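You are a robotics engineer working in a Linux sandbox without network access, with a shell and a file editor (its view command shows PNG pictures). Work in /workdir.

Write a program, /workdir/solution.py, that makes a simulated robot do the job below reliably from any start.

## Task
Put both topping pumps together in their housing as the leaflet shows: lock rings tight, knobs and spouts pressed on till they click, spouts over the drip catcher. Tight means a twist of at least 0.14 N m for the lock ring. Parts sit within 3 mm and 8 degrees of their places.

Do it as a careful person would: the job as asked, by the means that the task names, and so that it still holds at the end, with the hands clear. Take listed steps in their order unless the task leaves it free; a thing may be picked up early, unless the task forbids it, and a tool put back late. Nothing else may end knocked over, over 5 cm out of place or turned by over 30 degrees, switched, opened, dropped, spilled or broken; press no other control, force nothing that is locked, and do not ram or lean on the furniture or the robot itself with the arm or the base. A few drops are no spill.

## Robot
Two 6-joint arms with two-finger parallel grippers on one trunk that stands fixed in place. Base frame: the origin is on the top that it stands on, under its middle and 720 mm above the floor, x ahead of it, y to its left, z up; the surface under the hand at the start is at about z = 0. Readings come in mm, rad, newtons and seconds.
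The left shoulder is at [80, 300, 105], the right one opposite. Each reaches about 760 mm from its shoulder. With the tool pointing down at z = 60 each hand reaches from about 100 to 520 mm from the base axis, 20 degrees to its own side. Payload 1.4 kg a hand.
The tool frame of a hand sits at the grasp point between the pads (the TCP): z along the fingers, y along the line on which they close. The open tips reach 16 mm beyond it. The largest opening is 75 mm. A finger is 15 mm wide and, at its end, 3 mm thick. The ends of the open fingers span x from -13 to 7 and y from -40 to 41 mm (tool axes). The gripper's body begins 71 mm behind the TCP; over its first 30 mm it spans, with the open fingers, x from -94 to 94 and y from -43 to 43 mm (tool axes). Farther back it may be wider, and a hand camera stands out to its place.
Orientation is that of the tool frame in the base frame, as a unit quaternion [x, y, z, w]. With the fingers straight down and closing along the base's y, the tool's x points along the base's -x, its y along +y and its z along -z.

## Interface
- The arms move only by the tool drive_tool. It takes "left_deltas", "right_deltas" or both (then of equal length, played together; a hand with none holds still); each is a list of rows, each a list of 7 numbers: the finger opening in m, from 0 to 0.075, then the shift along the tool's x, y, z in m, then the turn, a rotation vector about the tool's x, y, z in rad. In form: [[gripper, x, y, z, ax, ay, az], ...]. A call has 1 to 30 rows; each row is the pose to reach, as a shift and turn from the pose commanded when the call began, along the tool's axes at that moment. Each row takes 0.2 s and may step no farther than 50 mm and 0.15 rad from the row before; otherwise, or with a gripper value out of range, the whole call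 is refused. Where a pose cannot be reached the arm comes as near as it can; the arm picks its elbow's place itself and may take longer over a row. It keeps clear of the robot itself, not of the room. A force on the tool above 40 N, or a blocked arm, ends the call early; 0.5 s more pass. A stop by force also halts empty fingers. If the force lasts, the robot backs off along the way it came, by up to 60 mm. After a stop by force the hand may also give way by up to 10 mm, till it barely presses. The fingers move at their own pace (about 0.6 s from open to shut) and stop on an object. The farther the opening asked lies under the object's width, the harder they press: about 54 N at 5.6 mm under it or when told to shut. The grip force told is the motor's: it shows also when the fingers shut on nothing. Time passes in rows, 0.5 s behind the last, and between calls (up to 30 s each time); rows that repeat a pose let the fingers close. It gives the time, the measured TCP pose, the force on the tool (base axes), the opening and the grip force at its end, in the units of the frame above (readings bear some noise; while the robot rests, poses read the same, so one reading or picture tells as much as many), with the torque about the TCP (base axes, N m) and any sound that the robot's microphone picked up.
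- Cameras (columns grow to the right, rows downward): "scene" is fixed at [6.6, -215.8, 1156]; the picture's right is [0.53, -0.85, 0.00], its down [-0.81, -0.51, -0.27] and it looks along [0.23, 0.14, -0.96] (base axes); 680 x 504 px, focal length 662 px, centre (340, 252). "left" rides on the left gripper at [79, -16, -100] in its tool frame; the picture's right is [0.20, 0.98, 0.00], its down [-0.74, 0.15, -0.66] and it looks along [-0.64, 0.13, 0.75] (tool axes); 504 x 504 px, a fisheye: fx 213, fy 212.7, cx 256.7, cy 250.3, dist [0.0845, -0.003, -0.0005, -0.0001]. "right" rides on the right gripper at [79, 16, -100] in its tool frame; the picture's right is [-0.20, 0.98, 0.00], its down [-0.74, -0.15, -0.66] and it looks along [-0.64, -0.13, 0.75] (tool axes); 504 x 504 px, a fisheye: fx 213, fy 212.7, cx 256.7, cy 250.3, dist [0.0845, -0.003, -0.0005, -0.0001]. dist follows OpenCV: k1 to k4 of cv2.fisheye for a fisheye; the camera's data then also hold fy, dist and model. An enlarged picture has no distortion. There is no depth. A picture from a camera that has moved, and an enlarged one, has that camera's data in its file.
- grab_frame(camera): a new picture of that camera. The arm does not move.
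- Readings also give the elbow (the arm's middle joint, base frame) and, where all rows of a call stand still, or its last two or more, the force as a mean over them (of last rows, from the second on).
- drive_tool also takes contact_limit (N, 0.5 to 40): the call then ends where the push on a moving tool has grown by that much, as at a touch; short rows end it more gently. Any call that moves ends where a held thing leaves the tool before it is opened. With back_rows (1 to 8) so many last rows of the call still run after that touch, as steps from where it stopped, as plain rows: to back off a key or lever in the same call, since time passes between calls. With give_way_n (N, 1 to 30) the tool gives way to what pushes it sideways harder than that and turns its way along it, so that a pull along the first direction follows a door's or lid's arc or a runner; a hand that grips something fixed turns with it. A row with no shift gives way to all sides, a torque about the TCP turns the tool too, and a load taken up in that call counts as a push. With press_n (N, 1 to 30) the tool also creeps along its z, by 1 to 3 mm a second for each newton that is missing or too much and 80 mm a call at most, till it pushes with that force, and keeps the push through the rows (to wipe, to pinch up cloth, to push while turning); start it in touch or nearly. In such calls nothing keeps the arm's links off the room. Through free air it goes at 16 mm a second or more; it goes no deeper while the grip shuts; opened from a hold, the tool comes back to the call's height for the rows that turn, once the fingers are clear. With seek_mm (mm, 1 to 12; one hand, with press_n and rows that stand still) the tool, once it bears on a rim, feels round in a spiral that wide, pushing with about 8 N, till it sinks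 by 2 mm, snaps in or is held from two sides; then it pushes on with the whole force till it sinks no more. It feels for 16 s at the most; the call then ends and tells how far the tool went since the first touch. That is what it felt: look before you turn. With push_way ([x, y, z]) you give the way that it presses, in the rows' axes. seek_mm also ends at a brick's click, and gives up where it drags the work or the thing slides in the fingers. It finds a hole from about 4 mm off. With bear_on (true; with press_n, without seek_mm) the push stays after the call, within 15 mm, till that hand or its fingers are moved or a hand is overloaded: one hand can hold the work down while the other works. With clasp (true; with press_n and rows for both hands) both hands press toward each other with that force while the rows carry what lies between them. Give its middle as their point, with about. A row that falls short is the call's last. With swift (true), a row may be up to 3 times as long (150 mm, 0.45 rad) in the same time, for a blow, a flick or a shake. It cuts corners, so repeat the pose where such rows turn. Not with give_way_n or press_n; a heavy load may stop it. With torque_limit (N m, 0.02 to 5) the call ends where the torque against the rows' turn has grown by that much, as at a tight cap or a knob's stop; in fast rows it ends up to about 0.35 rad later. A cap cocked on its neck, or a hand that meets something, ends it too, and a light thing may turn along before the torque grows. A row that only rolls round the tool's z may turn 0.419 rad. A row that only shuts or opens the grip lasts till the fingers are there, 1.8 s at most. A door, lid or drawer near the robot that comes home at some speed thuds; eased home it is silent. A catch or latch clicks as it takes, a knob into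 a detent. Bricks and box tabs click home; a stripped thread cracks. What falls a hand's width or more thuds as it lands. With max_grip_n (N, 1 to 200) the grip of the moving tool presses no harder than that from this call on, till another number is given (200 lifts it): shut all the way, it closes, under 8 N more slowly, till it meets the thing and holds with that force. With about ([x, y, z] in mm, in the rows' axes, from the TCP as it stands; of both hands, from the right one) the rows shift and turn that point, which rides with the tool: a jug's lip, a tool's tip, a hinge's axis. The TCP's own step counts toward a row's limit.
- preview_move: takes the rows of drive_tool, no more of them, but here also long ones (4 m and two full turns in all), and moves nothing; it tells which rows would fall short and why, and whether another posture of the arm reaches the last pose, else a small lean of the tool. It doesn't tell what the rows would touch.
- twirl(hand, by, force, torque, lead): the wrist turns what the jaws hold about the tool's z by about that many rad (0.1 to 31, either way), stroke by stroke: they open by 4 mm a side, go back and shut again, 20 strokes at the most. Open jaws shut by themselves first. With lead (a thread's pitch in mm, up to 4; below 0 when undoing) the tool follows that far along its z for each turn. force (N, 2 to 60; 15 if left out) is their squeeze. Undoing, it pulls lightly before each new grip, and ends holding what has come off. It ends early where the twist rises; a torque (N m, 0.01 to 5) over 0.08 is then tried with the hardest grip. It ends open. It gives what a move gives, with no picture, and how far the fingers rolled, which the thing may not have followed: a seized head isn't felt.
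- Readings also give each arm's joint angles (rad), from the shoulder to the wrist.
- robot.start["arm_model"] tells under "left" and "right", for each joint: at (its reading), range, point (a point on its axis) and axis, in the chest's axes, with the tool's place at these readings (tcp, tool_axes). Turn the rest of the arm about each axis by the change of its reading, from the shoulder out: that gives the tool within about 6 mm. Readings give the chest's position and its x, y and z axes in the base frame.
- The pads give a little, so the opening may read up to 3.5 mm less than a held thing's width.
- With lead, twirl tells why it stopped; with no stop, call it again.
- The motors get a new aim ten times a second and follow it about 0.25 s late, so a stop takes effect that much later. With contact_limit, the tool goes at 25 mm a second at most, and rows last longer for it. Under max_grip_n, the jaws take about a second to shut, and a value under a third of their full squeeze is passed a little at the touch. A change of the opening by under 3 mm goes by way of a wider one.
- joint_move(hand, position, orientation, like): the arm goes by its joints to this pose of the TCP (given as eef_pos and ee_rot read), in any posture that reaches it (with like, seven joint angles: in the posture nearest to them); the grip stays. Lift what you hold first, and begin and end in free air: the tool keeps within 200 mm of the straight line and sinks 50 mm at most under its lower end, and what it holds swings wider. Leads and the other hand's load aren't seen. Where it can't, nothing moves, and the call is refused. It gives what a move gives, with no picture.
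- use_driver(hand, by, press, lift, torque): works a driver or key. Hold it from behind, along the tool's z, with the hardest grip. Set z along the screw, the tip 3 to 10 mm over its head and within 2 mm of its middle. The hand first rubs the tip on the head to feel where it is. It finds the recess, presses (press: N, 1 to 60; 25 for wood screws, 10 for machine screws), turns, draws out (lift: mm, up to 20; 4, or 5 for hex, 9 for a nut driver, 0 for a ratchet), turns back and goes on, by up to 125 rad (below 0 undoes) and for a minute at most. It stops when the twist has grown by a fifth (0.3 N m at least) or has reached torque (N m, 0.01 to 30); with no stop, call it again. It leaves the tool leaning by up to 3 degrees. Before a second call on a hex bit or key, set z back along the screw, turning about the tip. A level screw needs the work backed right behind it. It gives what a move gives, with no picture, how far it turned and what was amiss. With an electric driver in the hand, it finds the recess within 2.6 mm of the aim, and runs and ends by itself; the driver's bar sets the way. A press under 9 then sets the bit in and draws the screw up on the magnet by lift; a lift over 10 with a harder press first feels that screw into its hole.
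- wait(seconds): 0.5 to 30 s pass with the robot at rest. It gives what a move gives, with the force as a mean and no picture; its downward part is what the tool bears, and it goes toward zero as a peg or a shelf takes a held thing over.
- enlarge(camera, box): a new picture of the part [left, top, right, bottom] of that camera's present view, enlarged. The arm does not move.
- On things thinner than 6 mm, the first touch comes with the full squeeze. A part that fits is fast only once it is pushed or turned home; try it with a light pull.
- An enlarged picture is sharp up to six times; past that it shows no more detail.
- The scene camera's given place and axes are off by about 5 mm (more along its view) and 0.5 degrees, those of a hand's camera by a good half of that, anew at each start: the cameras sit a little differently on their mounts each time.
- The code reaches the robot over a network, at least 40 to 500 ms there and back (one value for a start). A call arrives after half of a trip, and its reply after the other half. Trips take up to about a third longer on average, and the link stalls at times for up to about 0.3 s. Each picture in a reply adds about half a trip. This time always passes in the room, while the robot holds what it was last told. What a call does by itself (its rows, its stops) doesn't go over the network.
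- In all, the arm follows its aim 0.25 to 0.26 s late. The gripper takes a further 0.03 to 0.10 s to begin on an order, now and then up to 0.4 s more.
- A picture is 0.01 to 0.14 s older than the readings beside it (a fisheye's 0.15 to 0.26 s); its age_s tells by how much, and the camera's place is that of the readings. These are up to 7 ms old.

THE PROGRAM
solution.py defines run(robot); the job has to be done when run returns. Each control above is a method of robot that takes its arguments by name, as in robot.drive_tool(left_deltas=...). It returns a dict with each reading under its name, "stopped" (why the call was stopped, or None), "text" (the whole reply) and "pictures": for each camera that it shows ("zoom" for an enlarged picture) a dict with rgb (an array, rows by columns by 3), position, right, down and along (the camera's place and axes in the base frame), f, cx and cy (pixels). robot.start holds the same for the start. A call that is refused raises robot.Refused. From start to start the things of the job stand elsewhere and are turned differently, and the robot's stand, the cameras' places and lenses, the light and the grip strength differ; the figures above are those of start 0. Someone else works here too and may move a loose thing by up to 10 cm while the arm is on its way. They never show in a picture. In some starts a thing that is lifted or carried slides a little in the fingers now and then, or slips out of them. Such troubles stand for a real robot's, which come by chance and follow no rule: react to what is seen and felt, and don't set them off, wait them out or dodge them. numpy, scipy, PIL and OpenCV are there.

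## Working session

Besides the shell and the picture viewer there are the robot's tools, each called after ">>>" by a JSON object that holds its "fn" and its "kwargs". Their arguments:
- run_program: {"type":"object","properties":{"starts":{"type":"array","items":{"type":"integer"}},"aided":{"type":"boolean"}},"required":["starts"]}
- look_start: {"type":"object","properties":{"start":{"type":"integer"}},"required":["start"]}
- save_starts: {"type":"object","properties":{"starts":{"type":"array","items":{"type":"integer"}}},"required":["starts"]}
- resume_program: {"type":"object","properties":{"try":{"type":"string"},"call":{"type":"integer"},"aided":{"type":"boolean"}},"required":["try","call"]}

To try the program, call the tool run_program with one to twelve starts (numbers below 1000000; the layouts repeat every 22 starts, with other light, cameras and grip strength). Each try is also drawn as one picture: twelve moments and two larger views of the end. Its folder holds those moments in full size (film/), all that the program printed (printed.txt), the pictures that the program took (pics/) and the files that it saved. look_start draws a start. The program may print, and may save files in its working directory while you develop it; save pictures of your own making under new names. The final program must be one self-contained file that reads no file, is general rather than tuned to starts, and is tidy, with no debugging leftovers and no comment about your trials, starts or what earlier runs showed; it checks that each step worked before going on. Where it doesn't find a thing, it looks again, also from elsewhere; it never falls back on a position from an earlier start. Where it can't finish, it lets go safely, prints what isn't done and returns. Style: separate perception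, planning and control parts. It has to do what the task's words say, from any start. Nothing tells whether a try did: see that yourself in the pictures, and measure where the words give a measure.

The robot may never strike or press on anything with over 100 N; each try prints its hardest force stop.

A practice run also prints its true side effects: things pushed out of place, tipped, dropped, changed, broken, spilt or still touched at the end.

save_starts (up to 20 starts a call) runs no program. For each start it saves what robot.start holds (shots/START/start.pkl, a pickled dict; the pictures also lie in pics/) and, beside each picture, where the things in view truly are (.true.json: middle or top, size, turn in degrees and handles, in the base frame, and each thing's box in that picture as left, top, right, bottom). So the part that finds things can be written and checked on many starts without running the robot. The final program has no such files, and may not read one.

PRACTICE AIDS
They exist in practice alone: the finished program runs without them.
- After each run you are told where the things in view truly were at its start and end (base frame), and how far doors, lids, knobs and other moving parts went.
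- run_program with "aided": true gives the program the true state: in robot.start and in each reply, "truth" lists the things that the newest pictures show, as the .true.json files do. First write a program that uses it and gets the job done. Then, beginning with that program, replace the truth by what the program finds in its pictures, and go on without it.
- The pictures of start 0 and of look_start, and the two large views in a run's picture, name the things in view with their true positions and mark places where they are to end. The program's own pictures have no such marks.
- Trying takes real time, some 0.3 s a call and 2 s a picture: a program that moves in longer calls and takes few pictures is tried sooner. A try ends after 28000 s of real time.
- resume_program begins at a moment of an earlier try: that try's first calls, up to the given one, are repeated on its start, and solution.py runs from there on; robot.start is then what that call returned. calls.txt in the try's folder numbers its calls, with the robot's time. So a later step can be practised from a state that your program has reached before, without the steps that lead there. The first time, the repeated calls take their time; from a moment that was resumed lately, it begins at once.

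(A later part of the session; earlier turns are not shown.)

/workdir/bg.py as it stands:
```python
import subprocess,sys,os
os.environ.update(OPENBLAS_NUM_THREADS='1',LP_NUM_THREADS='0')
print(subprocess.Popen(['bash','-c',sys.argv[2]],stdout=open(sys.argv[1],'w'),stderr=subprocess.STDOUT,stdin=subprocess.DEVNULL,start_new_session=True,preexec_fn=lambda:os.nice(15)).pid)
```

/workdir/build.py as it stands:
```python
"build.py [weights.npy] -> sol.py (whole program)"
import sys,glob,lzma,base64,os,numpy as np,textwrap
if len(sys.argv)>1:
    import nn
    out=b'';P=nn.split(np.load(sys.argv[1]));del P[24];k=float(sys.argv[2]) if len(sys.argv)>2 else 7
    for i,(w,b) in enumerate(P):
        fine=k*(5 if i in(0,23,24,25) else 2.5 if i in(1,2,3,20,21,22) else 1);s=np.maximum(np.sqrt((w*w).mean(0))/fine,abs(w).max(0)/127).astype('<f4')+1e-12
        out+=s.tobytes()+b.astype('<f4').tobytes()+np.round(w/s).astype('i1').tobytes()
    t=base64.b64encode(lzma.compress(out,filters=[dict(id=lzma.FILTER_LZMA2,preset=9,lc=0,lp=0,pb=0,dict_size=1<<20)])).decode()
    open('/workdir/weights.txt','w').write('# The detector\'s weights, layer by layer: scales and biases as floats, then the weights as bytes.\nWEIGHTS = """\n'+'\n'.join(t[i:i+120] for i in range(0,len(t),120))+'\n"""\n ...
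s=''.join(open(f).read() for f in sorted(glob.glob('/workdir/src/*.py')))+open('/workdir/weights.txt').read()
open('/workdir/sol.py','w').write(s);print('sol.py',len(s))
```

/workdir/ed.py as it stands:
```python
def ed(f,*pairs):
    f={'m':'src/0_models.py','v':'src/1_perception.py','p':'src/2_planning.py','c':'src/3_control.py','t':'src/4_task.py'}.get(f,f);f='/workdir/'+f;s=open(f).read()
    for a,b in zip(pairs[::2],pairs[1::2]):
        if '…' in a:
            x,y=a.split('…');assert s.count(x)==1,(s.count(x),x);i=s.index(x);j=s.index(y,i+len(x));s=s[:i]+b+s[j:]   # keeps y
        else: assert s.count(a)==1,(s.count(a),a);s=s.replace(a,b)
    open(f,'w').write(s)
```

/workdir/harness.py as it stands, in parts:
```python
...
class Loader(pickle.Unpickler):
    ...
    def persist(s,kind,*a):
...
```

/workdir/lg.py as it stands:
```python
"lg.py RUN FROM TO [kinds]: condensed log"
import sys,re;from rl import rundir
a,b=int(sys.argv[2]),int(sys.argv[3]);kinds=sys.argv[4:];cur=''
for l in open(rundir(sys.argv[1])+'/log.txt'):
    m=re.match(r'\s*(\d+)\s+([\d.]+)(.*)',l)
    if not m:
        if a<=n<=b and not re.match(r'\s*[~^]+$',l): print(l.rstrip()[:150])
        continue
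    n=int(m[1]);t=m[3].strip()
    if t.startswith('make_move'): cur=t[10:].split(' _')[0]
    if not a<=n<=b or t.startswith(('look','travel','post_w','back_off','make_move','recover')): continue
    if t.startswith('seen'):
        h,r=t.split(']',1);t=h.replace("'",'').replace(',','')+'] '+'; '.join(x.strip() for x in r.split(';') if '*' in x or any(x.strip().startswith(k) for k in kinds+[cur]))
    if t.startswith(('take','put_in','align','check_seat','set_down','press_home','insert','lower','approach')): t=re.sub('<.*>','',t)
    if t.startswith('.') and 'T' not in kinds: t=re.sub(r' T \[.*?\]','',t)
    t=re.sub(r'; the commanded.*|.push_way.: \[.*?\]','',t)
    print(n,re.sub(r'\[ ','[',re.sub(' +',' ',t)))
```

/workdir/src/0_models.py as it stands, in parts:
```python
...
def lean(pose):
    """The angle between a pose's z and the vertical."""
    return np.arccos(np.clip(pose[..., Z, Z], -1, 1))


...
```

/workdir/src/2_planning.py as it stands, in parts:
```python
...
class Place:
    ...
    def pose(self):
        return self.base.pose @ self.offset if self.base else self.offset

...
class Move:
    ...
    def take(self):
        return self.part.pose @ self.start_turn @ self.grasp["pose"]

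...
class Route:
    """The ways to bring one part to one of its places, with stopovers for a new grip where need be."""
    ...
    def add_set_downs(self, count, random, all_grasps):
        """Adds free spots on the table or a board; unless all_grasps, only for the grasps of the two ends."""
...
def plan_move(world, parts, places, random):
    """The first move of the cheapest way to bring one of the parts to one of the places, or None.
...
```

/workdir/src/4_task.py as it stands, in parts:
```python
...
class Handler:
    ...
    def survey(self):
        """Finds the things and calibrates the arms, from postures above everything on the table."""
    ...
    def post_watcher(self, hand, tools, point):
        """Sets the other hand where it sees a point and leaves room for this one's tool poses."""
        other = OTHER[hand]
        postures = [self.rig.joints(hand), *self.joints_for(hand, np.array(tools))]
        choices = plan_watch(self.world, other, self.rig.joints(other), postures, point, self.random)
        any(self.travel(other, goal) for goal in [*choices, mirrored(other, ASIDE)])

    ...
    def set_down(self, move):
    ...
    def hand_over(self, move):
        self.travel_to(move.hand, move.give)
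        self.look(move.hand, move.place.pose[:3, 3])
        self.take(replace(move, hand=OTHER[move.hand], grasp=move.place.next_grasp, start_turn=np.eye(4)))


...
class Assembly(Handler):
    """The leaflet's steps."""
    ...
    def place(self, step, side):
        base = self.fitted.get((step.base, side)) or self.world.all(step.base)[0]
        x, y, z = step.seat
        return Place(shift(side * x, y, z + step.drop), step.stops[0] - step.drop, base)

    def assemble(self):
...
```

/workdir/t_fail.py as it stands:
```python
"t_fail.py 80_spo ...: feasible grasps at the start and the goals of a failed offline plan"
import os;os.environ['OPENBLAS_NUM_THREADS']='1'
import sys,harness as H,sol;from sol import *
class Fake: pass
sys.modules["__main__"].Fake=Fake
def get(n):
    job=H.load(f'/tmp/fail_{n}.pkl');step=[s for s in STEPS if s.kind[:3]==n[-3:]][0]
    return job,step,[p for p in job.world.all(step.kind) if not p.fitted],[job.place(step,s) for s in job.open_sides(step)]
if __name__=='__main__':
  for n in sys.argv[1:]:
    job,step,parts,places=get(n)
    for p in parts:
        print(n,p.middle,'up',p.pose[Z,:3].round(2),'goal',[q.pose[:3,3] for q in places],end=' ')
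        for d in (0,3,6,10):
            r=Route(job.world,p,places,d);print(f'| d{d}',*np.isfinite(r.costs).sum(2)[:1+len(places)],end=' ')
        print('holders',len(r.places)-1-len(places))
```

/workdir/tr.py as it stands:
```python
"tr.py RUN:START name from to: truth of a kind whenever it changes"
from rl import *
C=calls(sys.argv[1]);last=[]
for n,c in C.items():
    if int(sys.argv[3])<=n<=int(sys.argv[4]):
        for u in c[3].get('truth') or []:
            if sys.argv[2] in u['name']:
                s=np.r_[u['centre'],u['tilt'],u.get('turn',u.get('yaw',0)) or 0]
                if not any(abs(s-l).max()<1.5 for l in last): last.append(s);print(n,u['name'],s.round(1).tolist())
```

```bash
cd /workdir; cat > e.py <<'E'
from ed import ed
ed('p','''if up[Z] == 1 if''','''if up[Z] > 0.9 if''','''    MOVE_COST = 4.0
''','''    MOVE_COST, HAND_OVER_COST = 4.0, 3.0
''')
E
python3 e.py; python3 build.py; time python3 t_plan.py 019:95 2>&1 | tail -8 | cut -c1-200; grep "plan \|SETB" /tmp/plan_95.txt | cut -c13-150 | tail -10
```

```text
sol.py 512632
019:95 L7 bod:H bro:X spo:t,X cat:t
 plan <ring left from [ 344. -153.   19.] to [234. 233. 134.] w46.0 g[-5.   0.  17.7] gz[ 0.5  0.  -0.9] tilt 30/30> 0.2s
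 plan <brown knob left from [232. 582.  14.] to [260.  -4. 276.] w36.0 g[0. 0. 7.] gz[-0.  0.  1.] tilt 1/103> 1.7s
 plan <brown knob right from [262. -16. 278.] to [237. 129. 178.] w36.0 g[-0.  -4.  24.9] gz[ 0.   0.5 -0.9] tilt 64/30> 0.2s
 plan <red knob left from [121.  29.  12.] to [234. 233. 178.] w36.0 g[-2.   0.  21.5] gz[ 0.5  0.  -0.9] tilt 30/30> 0.2s
 plan <spout left from [198. 604.   8.] to [180. 631.  12.] w17.0 g[11.  0. 18.] gz[-1.  0. -0.] tilt 6/6> 4.7s
 plan <spout left from [182. 591.   9.] to [288. 234. 117.] w17.0 g[ 9.5  2.5 25.7] gz[-0.8 -0.2 -0.6] tilt 46/52> 3.9s
 plan <spout right from [112. -82.   8.] to [205.  57. 256.] w17.0 g[10.6  0.  15.2] gz[-1.   0.   0.3] tilt 10/39> 2.5s
 plan <spout left from [166.  58. 245.] to [291. 131. 117.] w12.0 g[  2.9 -13.8  59.6] gz[-0.2 -0.3 -0.9] tilt 60/24> 1.8s
 plan <catcher right from [ 510. -280.    9.] to [ 111. -123.    0.] w40.4 g[-0.  -7.4 19.9] gz[ 0.   0.2 -1. ] tilt 10/10> 1.0s
 plan <catcher left from [ 111. -123.   10.] to [352. 185.   6.] w40.4 g[  0.  -11.1  22.8] gz[-0.  -0.2 -1. ] tilt 10/10> 0.2s
real	0m35.062s
user	0m33.506s
sys	0m0.298s
```

```bash
cd /workdir; cat > x_mix.py <<'E'
import harness,sol
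from sol import *
def go(job,W,log):
    job.survey();w=job.world;job.survey=None;del job.survey;Assembly.survey=lambda s:None
    flip=[t for t in w.things if 'knob' in t.kind and lean(t.pose)>2]
    STEPS[:]=[s for s in STEPS if s.kind in ['jar','body','spout','catcher']+['ball']*(not flip)]
    for t in flip:
        r=Route(w,t,[],0);r.add_set_downs(30,job.random,True)
        goals=sorted([(-np.isfinite(c).sum(1).min(),i,p) for i,(p,c) in enumerate(zip(r.places,r.costs)) if p.pose[Z,Z]>.9])[0][2:]
        def act(daring):
            m=sol.plan_move(w,[job.held or w.all(t.kind)[0]],list(goals),job.random)
            job.post_watcher(m.hand,[m.take]*(not job.held)+[m.give],m.place.mouth)
            if not job.held: job.take(m)
            job.set_down(m) if m.place.next_grasp is None else job.hand_over(m)
            return m.place in goals
        try: job.persist('hands',act)
        except Setback: pass
    job.assemble()
E
echo '{"extra":"x_mix","patience":6,"skip":1}' > cfg.json
```

```text
(no output)
```

>>> {"fn": "run_program", "kwargs": {"starts": [111,131,117,129], "aided": true}}

```text
start 111: the program ran to its end; ended at 714 s after 525 calls; force stops 1, the hardest at 40 N; side effects: pump spout is still touched; picture: runs/020_start111/film.png
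truly, at the start (base frame, mm): pump housing middle [303.0, -125.0, 41.0], turned -90.0 degrees; drip catcher middle [468.0, -621.0, 10.0], turned -173.0 degrees; pump jar middle [470.0, 224.0, 58.0], turned -178.0 degrees; pump body middle [462.0, 37.0, 65.0], turned -178.0 degrees; return spring middle [88.0, -77.0, 35.0], turned 133.0 degrees; plunger middle [242.0, 108.0, 50.0], turned -53.0 degrees; pump jar middle [441.0, -455.0, 58.0], turned 70.0 degrees; pump body middle [407.0, -319.0, 64.0], turned -90.0 degrees; return spring middle [355.0, -540.0, 35.0], turned 62.0 degrees; plunger middle [70.0, -414.0, 42.0], turned -163.0 degrees; lock ring middle [140.0, 92.0, 9.0], turned 141.0 degrees; pump knob middle [317.0, 206.0, 22.0], turned 86.0 degrees; spout middle [302.0, 314.0, 8.0], turned 49.0 degrees; lock ring middle [179.0, -555.0, 9.0], turned -129.0 degrees; pump knob middle [42.0, -168.0, 13.0], turned -136.0 degrees; spout middle [138.0, -150.0, 8.0], turned 51.0 degrees
truly, at the end (base frame, mm): pump housing middle [303.0, -125.0, 41.0], turned -90.0 degrees; pump jar middle [336.0, -74.0, 62.0], turned 90.0 degrees; pump body middle [336.0, -74.0, 83.0], turned -89.0 degrees; return spring middle [88.0, -77.0, 35.0], turned 133.0 degrees; plunger middle [242.0, 108.0, 50.0], turned -53.0 degrees; pump jar middle [335.0, -177.0, 62.0], turned 90.0 degrees; pump body middle [335.0, -176.0, 83.0], turned -90.0 degrees; valve ball middle [132.0, -314.0, 8.0], turned 138.0 degrees; plunger middle [70.0, -414.0, 42.0], turned -163.0 degrees; lock ring middle [140.0, 92.0, 9.0], turned 141.0 degrees; pump knob middle [317.0, 206.0, 22.0], turned 86.0 degrees; spout middle [390.0, 5.0, 171.0], turned -54.0 degrees; lock ring middle [179.0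, -555.0, 9.0], turned -129.0 degrees; pump knob middle [42.0, -168.0, 13.0], turned -136.0 degrees; spout middle [267.0, -74.0, 145.0], turned -91.0 degrees; blue drying board middle [338.0, 120.0, 23.0], turned -90.0 degrees
ball: the fingers didn't get round the ball
ball: the fingers didn't get round the ball
ball: the fingers didn't get round the ball
ball: the fingers didn't get round the ball
ball: the fingers didn't get round the ball
ball: stopped in row 6 (right hand): the force on the tool passed its limit at 40 N (the readings are from after the stop); the commanded pose is now the measured one
GIVEUP ball
spout: it didn't click
spout: it didn't click
spout: it didn't click
spout: it didn't click
spout: it didn't click
GIVEUP spout
spout: the spout wasn't seen well
spout: the spout wasn't seen well
catcher: there is no room to set it down
catcher: there is no room to set it down
catcher: there is no room to set it down
catcher: there is no room to set it down
catcher: there is no room to set it down
catcher: there is no room to set it down
GIVEUP catcher
hands: there is no room to set it down
hands: there is no room to set it down
hands: there is no room to set it down
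hands: there is no room to set it down
hands: there is no room to set it down
hands: there is no room to set it down
done 6 fitted 6 missing []

start 131: the program ran to its end; ended at 689 s after 451 calls; force stops 0; side effects: none; picture: runs/020_start131/film.png
truly, at the start (base frame, mm): pump housing middle [317.0, 169.0, 41.0], turned -89.0 degrees; drip catcher middle [375.0, -314.0, 10.0], turned -44.0 degrees; pump jar middle [377.0, 537.0, 58.0], turned -153.0 degrees; pump body middle [413.0, 372.0, 65.0], turned -90.0 degrees; return spring middle [451.0, 270.0, 11.0], turned -179.0 degrees; plunger middle [238.0, 567.0, 42.0], turned 174.0 degrees; pump jar middle [452.0, -149.0, 58.0], turned -25.0 degrees; pump body middle [418.0, -27.0, 65.0], turned -93.0 degrees; return spring middle [68.0, 110.0, 35.0], turned -124.0 degrees; plunger middle [344.0, -113.0, 50.0], turned 118.0 degrees; lock ring middle [129.0, 521.0, 9.0], turned 143.0 degrees; pump knob middle [277.0, 337.0, 21.0], turned -140.0 degrees; spout middle [239.0, 401.0, 16.0], turned -92.0 degrees; lock ring middle [260.0, -175.0, 17.0], turned -168.0 degrees; pump knob middle [278.0, -99.0, 21.0], turned 137.0 degrees; spout middle [185.0, -40.0, 12.0], turned 177.0 degrees
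truly, at the end (base frame, mm): pump housing middle [317.0, 169.0, 41.0], turned -89.0 degrees; drip catcher middle [249.0, 168.0, 19.0], turned 91.0 degrees; pump jar middle [350.0, 221.0, 62.0], turned 91.0 degrees; pump body middle [350.0, 220.0, 83.0], turned -89.0 degrees; return spring middle [451.0, 270.0, 11.0], turned -179.0 degrees; plunger middle [238.0, 567.0, 42.0], turned 174.0 degrees; pump jar middle [351.0, 118.0, 62.0], turned -89.0 degrees; pump body middle [352.0, 119.0, 83.0], turned -90.0 degrees; valve ball middle [62.0, 180.0, 8.0], turned 55.0 degrees; return spring middle [68.0, 110.0, 35.0], turned -124.0 degrees; plunger middle [344.0, -112.0, 50.0], turned 118.0 degrees; lock ring middle [129.0, 521.0, 9.0], turned 143.0 degrees; pump knob middle [277.0, 337.0, 21.0], turned -140.0 degrees; spout middle [280.0, 220.0, 144.0], turned -90.0 degrees; lock ring middle [260.0, -175.0, 17.0], turned -168.0 degrees; pump knob middle [278.0, -99.0, 21.0], turned 137.0 degrees
ball: the ball wasn't seen where it had been
ball: the arm fell short
ball: the arm fell short
ball: the ball wasn't seen where it had been
ball: the arm fell short
ball: the ball wasn't seen where it had been
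GIVEUP ball
spout: it didn't click
catcher: the fingers didn't get round the catcher
catcher: it didn't go in
catcher: it didn't go in
catcher: it didn't go in
done 8 fitted 8 missing []

start 117: the program ran to its end; ended at 1055 s after 668 calls; force stops 0; side effects: none; picture: runs/020_start117/film.png
truly, at the start (base frame, mm): pump housing middle [287.0, 184.0, 41.0], turned 93.0 degrees; drip catcher middle [516.0, -274.0, 10.0], turned -153.0 degrees; pump jar middle [334.0, 592.0, 50.0], turned -113.0 degrees; pump body middle [270.0, 355.0, 65.0], turned -85.0 degrees; valve ball middle [524.0, 529.0, 8.0], turned -168.0 degrees; return spring middle [375.0, 491.0, 43.0], turned -67.0 degrees; plunger middle [99.0, 191.0, 42.0], turned -13.0 degrees; pump jar middle [518.0, -116.0, 55.0], turned -117.0 degrees; pump body middle [387.0, -27.0, 65.0], turned 13.0 degrees; valve ball middle [434.0, 243.0, 8.0], turned 175.0 degrees; return spring middle [247.0, 39.0, 43.0], turned 69.0 degrees; lock ring middle [116.0, 470.0, 9.0], turned 123.0 degrees; pump knob middle [230.0, 580.0, 13.0], turned -100.0 degrees; spout middle [195.0, 603.0, 8.0], turned 132.0 degrees; lock ring middle [349.0, -150.0, 17.0], turned -34.0 degrees; pump knob middle [125.0, 29.0, 13.0], turned -59.0 degrees
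truly, at the end (base frame, mm): pump housing middle [287.0, 183.0, 41.0], turned 92.0 degrees; drip catcher middle [355.0, 187.0, 19.0], turned -88.0 degrees; pump jar middle [252.0, 234.0, 62.0], turned -88.0 degrees; pump body middle [256.0, 131.0, 83.0], turned 93.0 degrees; valve ball middle [524.0, 529.0, 8.0], turned -168.0 degrees; return spring middle [375.0, 491.0, 43.0], turned -67.0 degrees; plunger middle [99.0, 191.0, 42.0], turned -13.0 degrees; pump jar middle [256.0, 131.0, 62.0], turned -87.0 degrees; pump body middle [253.0, 234.0, 83.0], turned 92.0 degrees; valve ball middle [434.0, 243.0, 8.0], turned 175.0 degrees; return spring middle [247.0, 39.0, 43.0], turned 69.0 degrees; plunger middle [189.0, -229.0, 42.0], turned 85.0 degrees; lock ring middle [116.0, 470.0, 9.0], turned 123.0 degrees; pump knob middle [295.0, -61.0, 21.0], turned 71.0 degrees; spout middle [325.0, 135.0, 145.0], turned 93.0 degrees; lock ring middle [349.0, -150.0, 17.0], turned -34.0 degrees
jar: the jar slid in the fingers
body: stopped in row 1 (left hand): the held thing left the tool; the commanded pose is now the measured one
spout: it didn't click
spout: it didn't go in
spout: it didn't go in
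spout: the spout wasn't seen well
spout: the spout wasn't seen well
spout: the spout wasn't seen well
spout: the spout wasn't seen well
spout: the spout wasn't seen well
spout: the spout wasn't seen well
GIVEUP spout
catcher: the fingers didn't get round the catcher
spout: the spout wasn't seen well
spout: the spout wasn't seen well
spout: the spout wasn't seen well
done 7 fitted 7 missing []

start 129: the program ran to its end; ended at 507 s after 311 calls; force stops 0; side effects: none; picture: runs/020_start129/film.png
truly, at the start (base frame, mm): pump housing middle [388.0, -228.0, 41.0], turned 7.0 degrees; drip catcher middle [306.0, -726.0, 10.0], turned -153.0 degrees; pump jar middle [413.0, 72.0, 58.0], turned -90.0 degrees; pump body middle [384.0, 191.0, 57.0], turned 92.0 degrees; valve ball middle [276.0, 19.0, 16.0], turned -97.0 degrees; return spring middle [133.0, 149.0, 35.0], turned 20.0 degrees; plunger middle [209.0, -137.0, 42.0], turned -60.0 degrees; pump jar middle [386.0, -577.0, 58.0], turned -144.0 degrees; pump body middle [413.0, -422.0, 65.0], turned -90.0 degrees; return spring middle [196.0, -230.0, 35.0], turned 60.0 degrees; plunger middle [601.0, -553.0, 42.0], turned 94.0 degrees; lock ring middle [250.0, 197.0, 9.0], turned -124.0 degrees; pump knob middle [136.0, 29.0, 13.0], turned 2.0 degrees; spout middle [449.0, -36.0, 18.0], turned -110.0 degrees; lock ring middle [33.0, -461.0, 9.0], turned -147.0 degrees; pump knob middle [158.0, -545.0, 13.0], turned 97.0 degrees
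truly, at the end (base frame, mm): pump housing middle [388.0, -228.0, 41.0], turned 7.0 degrees; drip catcher middle [403.0, -294.0, 22.0], turned 7.0 degrees; pump jar middle [333.0, -200.0, 62.0], turned -173.0 degrees; pump body middle [437.0, -187.0, 83.0], turned 7.0 degrees; valve ball middle [276.0, 19.0, 16.0], turned -97.0 degrees; return spring middle [133.0, 149.0, 35.0], turned 20.0 degrees; plunger middle [209.0, -137.0, 42.0], turned -60.0 degrees; pump jar middle [436.0, -188.0, 62.0], turned -173.0 degrees; pump body middle [332.0, -200.0, 83.0], turned 7.0 degrees; return spring middle [196.0, -230.0, 35.0], turned 60.0 degrees; plunger middle [601.0, -553.0, 42.0], turned 94.0 degrees; lock ring middle [250.0, 197.0, 9.0], turned -124.0 degrees; pump knob middle [294.0, -69.0, 21.0], turned -16.0 degrees; spout middle [449.0, -36.0, 18.0], turned -110.0 degrees; lock ring middle [33.0, -461.0, 9.0], turned -147.0 degrees; spout middle [197.0, -310.0, 8.0], turned -84.0 degrees
spout: the spout doesn't lie as planned
spout: the arm fell short
spout: the arm fell short
spout: the arm fell short
spout: the fingers missed the spout
spout: the fingers missed the spout
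GIVEUP spout
catcher: the fingers didn't get round the catcher
done 5 fitted 5 missing []
```

```bash
cd /workdir; (. ./glenv.sh; python3 bg.py label.log 'python3 label.py 020:111 020:131 020:117 020:129'); sed -i "s/    t=re.sub(r'; the commanded/    t=re.sub(r'stops so far: \\\\d+|stopped in row \\\\d+ .\\\\w+ hand.:|; the commanded/" lg.py; for s in 131 117 129; do python3 tr.py 020:$s catcher 0 999 | cut -c1-70 | sed 's/drip catcher//; s/\.0//g' | tail -14 | tr '\n' ' '; echo; done; n=$(grep "plan <catcher" runs/020_start131/log.txt | head -1 | awk '{print $1}'); python3 lg.py 020:131 $n $((n+45)) | grep -v "^[0-9]* \(align\|lower\|insert\|check\|take\|appr\)" | cut -c1-130
```

```text
9461
380  [253, 169, 25, 3, 91] 381  [253, 166, 27, 3, 90] 388  [249, 168, 27, 2, 90] 393  [253, 171, 30, 4, 90] 399  [124, -210, 119, 3, -32] 400  [140, -76, 54, 2, -97] 404  [140, -78, 35, 1, -98] 405  [140, -78, 10, 1, -98] 407  [140, -82, 10, 0, -99] 420  [139, -83, 49, 0, -99] 421  [232, 79, 225, 26, 73] 422  [248, 169, 35, 1, 92] 426  [249, 167, 30, 0, 91] 430  [250, 168, 19, 1, 91] 
0  [516, -274, 10, 0, -153] 610  [517, -273, 51, 0, -153] 611  [133, -113, 57, 0, -70] 615  [134, -115, 54, 0, -70] 619  [134, -113, 36, 1, -70] 620  [134, -113, 10, 1, -70] 637  [134, -113, 49, 1, -70] 638  [353, 187, 31, 0, -88] 641  [355, 187, 19, 0, -87] 
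0  [306, -726, 10, 0, -153] 272  [314, -740, 10, 0, -149] 273  [312, -737, 10, 0, -151] 284  [316, -737, 10, 0, -151] 285  [315, -738, 46, 1, -151] 286  [391, -294, 35, 1, 6] 290  [393, -293, 32, 1, 7] 294  [399, -295, 22, 2, 8] 295  [404, -293, 23, 3, 7] 296  [402, -294, 22, 2, 7] 
341 seen [s29 r20 l41 l59] 
341 plan <catcher right from [373. -317. 8.] to [250. 167. 6.] w40.4 g[0. -11.1 22.8] gz[-0. -0.2 -1. ] tilt 10/10> 0.3s
342 . r 15 [378. -311.9 74.9] F [1.9 0.4 0. ] w 67.4
343 seen [r23] 
344 . r 6 [372.5 -318.8 33.2] F [2.2 1.2 8.6] w 67.4
345 . r 6 [374.7 -314. 76.1] F [-0.8 0.9 0.5] w 67.4
348 seen [s5 l15 r23] 
348 SETBACK the fingers didn't get round the catcher
348 plan <catcher right from [373. -318. 10.] to [250. 167. 6.] w34.0 g[-73. 1.9 22.8] gz[-0. -0.2 -1. ] tilt 10/10> 0.1s
349 . l 18 [273.2 306.8 202.7] F [1.1 1.1 1.8] w 43.1
350 . r 4 [333.2 -252.2 73.6] F [2. 0.1 -0.6] w 61.5
351 seen [r23] 
352 . r 6 [325.6 -256.9 24.5] F [0.6 0.9 0.5] w 61.5
353 seen [r16] 
354 . r 3 [325.5 -257.8 22.4] F [0.6 0.5 0.8] w 61.5
355 seen [r16] 
356 . r 1 {'max_grip_n': 50} [325.4 -258.2 21.9] F [-0.1 0.3 1.2] w 37.0
357 . r 5 [325.3 -259. 64.2] F [-2. 0. -1.2] w 37.0
357 put_in catcher 0
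358 . r 30 [194. 97.6 172.1] F [0.1 -2.1 -2. ] w 37.0
359 . r 7 [240.8 113.5 61.8] F [-0.1 -1. -0.5] w 37.0
359 rub_in catcher <catcher right from [373. -318. 10.] to [250. 167. 6.] w34.0 g[-73. 1.9 22.8] gz[-0. -0.2 -1. ] tilt 10/10>
362 seen [s11 l27 r15] *catcher [-0.7 0.7 -0.4] 1/1
363 . r 3 [240.2 115.1 59.1] F [0.5 -1.7 -0.5] w 37.0
366 seen [s9 l26 r14] *catcher [-1.2 0.9 0.8] 1/1
367 . r 3 [238.5 116. 55.9] F [0.3 0.3 -0.9] w 37.0
370 seen [s8 l26 r15] *catcher [-1.4 0.3 0.5] 2/1
371 . r 9 [238.4 114.4 53.9] F [-0.3 1.3 5.1] w 37.0
371 -> lower 12.351860191106233
372 . r 3 [237.7 111.8 54.3] F [-0.3 -0.5 -1.3] w 37.0
372 SETBACK it didn't go in
375 seen [s6 l28 r16] *catcher [-0.7 0.3 0.3] 2/5
375 plan <catcher right from [250. 163. 25.] to [250. 167. 6.] w37.0 g[-70.8 1.8 23.3] gz[0. -0.2 -1. ] tilt 15/12> 0.1s
375 put_in catcher 0
376 . r 3 [237.7 116.9 58.2] F [0.1 -0.7 -0.8] w 37.0
376 rub_in catcher <catcher right from [250. 163. 25.] to [250. 167. 6.] w37.0 g[-70.8 1.8 23.3] gz[0. -0.2 -1. ] tilt 15/12>
379 seen [s8 l29 r18] *catcher [-1.2 0.2 -0.1] 0/3
380 . r 6 [239.9 116.4 51.3] F [-0.2 -0.8 1.9] w 37.0
380 -> lower 9.977233988675799
381 . r 3 [239.9 114.5 54.5] F [-0.4 1. -2.1] w 37.0
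381 SETBACK it didn't go in
384 seen [s7 l29 r14] *catcher [-0.2 0.4 1. ] 1/3
384 plan <catcher right from [252. 166. 28.] to [250. 167. 6.] w37.0 g[-71.2 1.8 21.4] gz[0. -0.2 -1. ] tilt 13/12> 0.1s
384 put_in catcher 0
384 rub_in catcher <catcher right from [252. 166. 28.] to [250. 167. 6.] w37.0 g[-71.2 1.8 21.4] gz[0. -0.2 -1. ] tilt 13/12>
```

```bash
cd /workdir; tail -3 train3.log; tail -3 label.log; wc -l src/*.py; ps aux | grep -E "train|label" | grep -v grep | head; ls runs | tail -8
```

```text
22518s it 55958 heat 1.890 err 0.996 scale 0.127 aux 1.803 gn 157.5 w 293
22818s it 56661 heat 1.896 err 0.994 scale 0.127 aux 1.805 gn 162.6 w 294
23119s it 57338 heat 1.865 err 0.983 scale 0.126 aux 1.792 gn 158.8 w 293
   306 src/0_models.py
   684 src/1_perception.py
   557 src/2_planning.py
   126 src/3_control.py
   641 src/4_task.py
  2314 total
019_start90
019_start92
019_start95
019_start96
020_start111
020_start117
020_start129
020_start131
```

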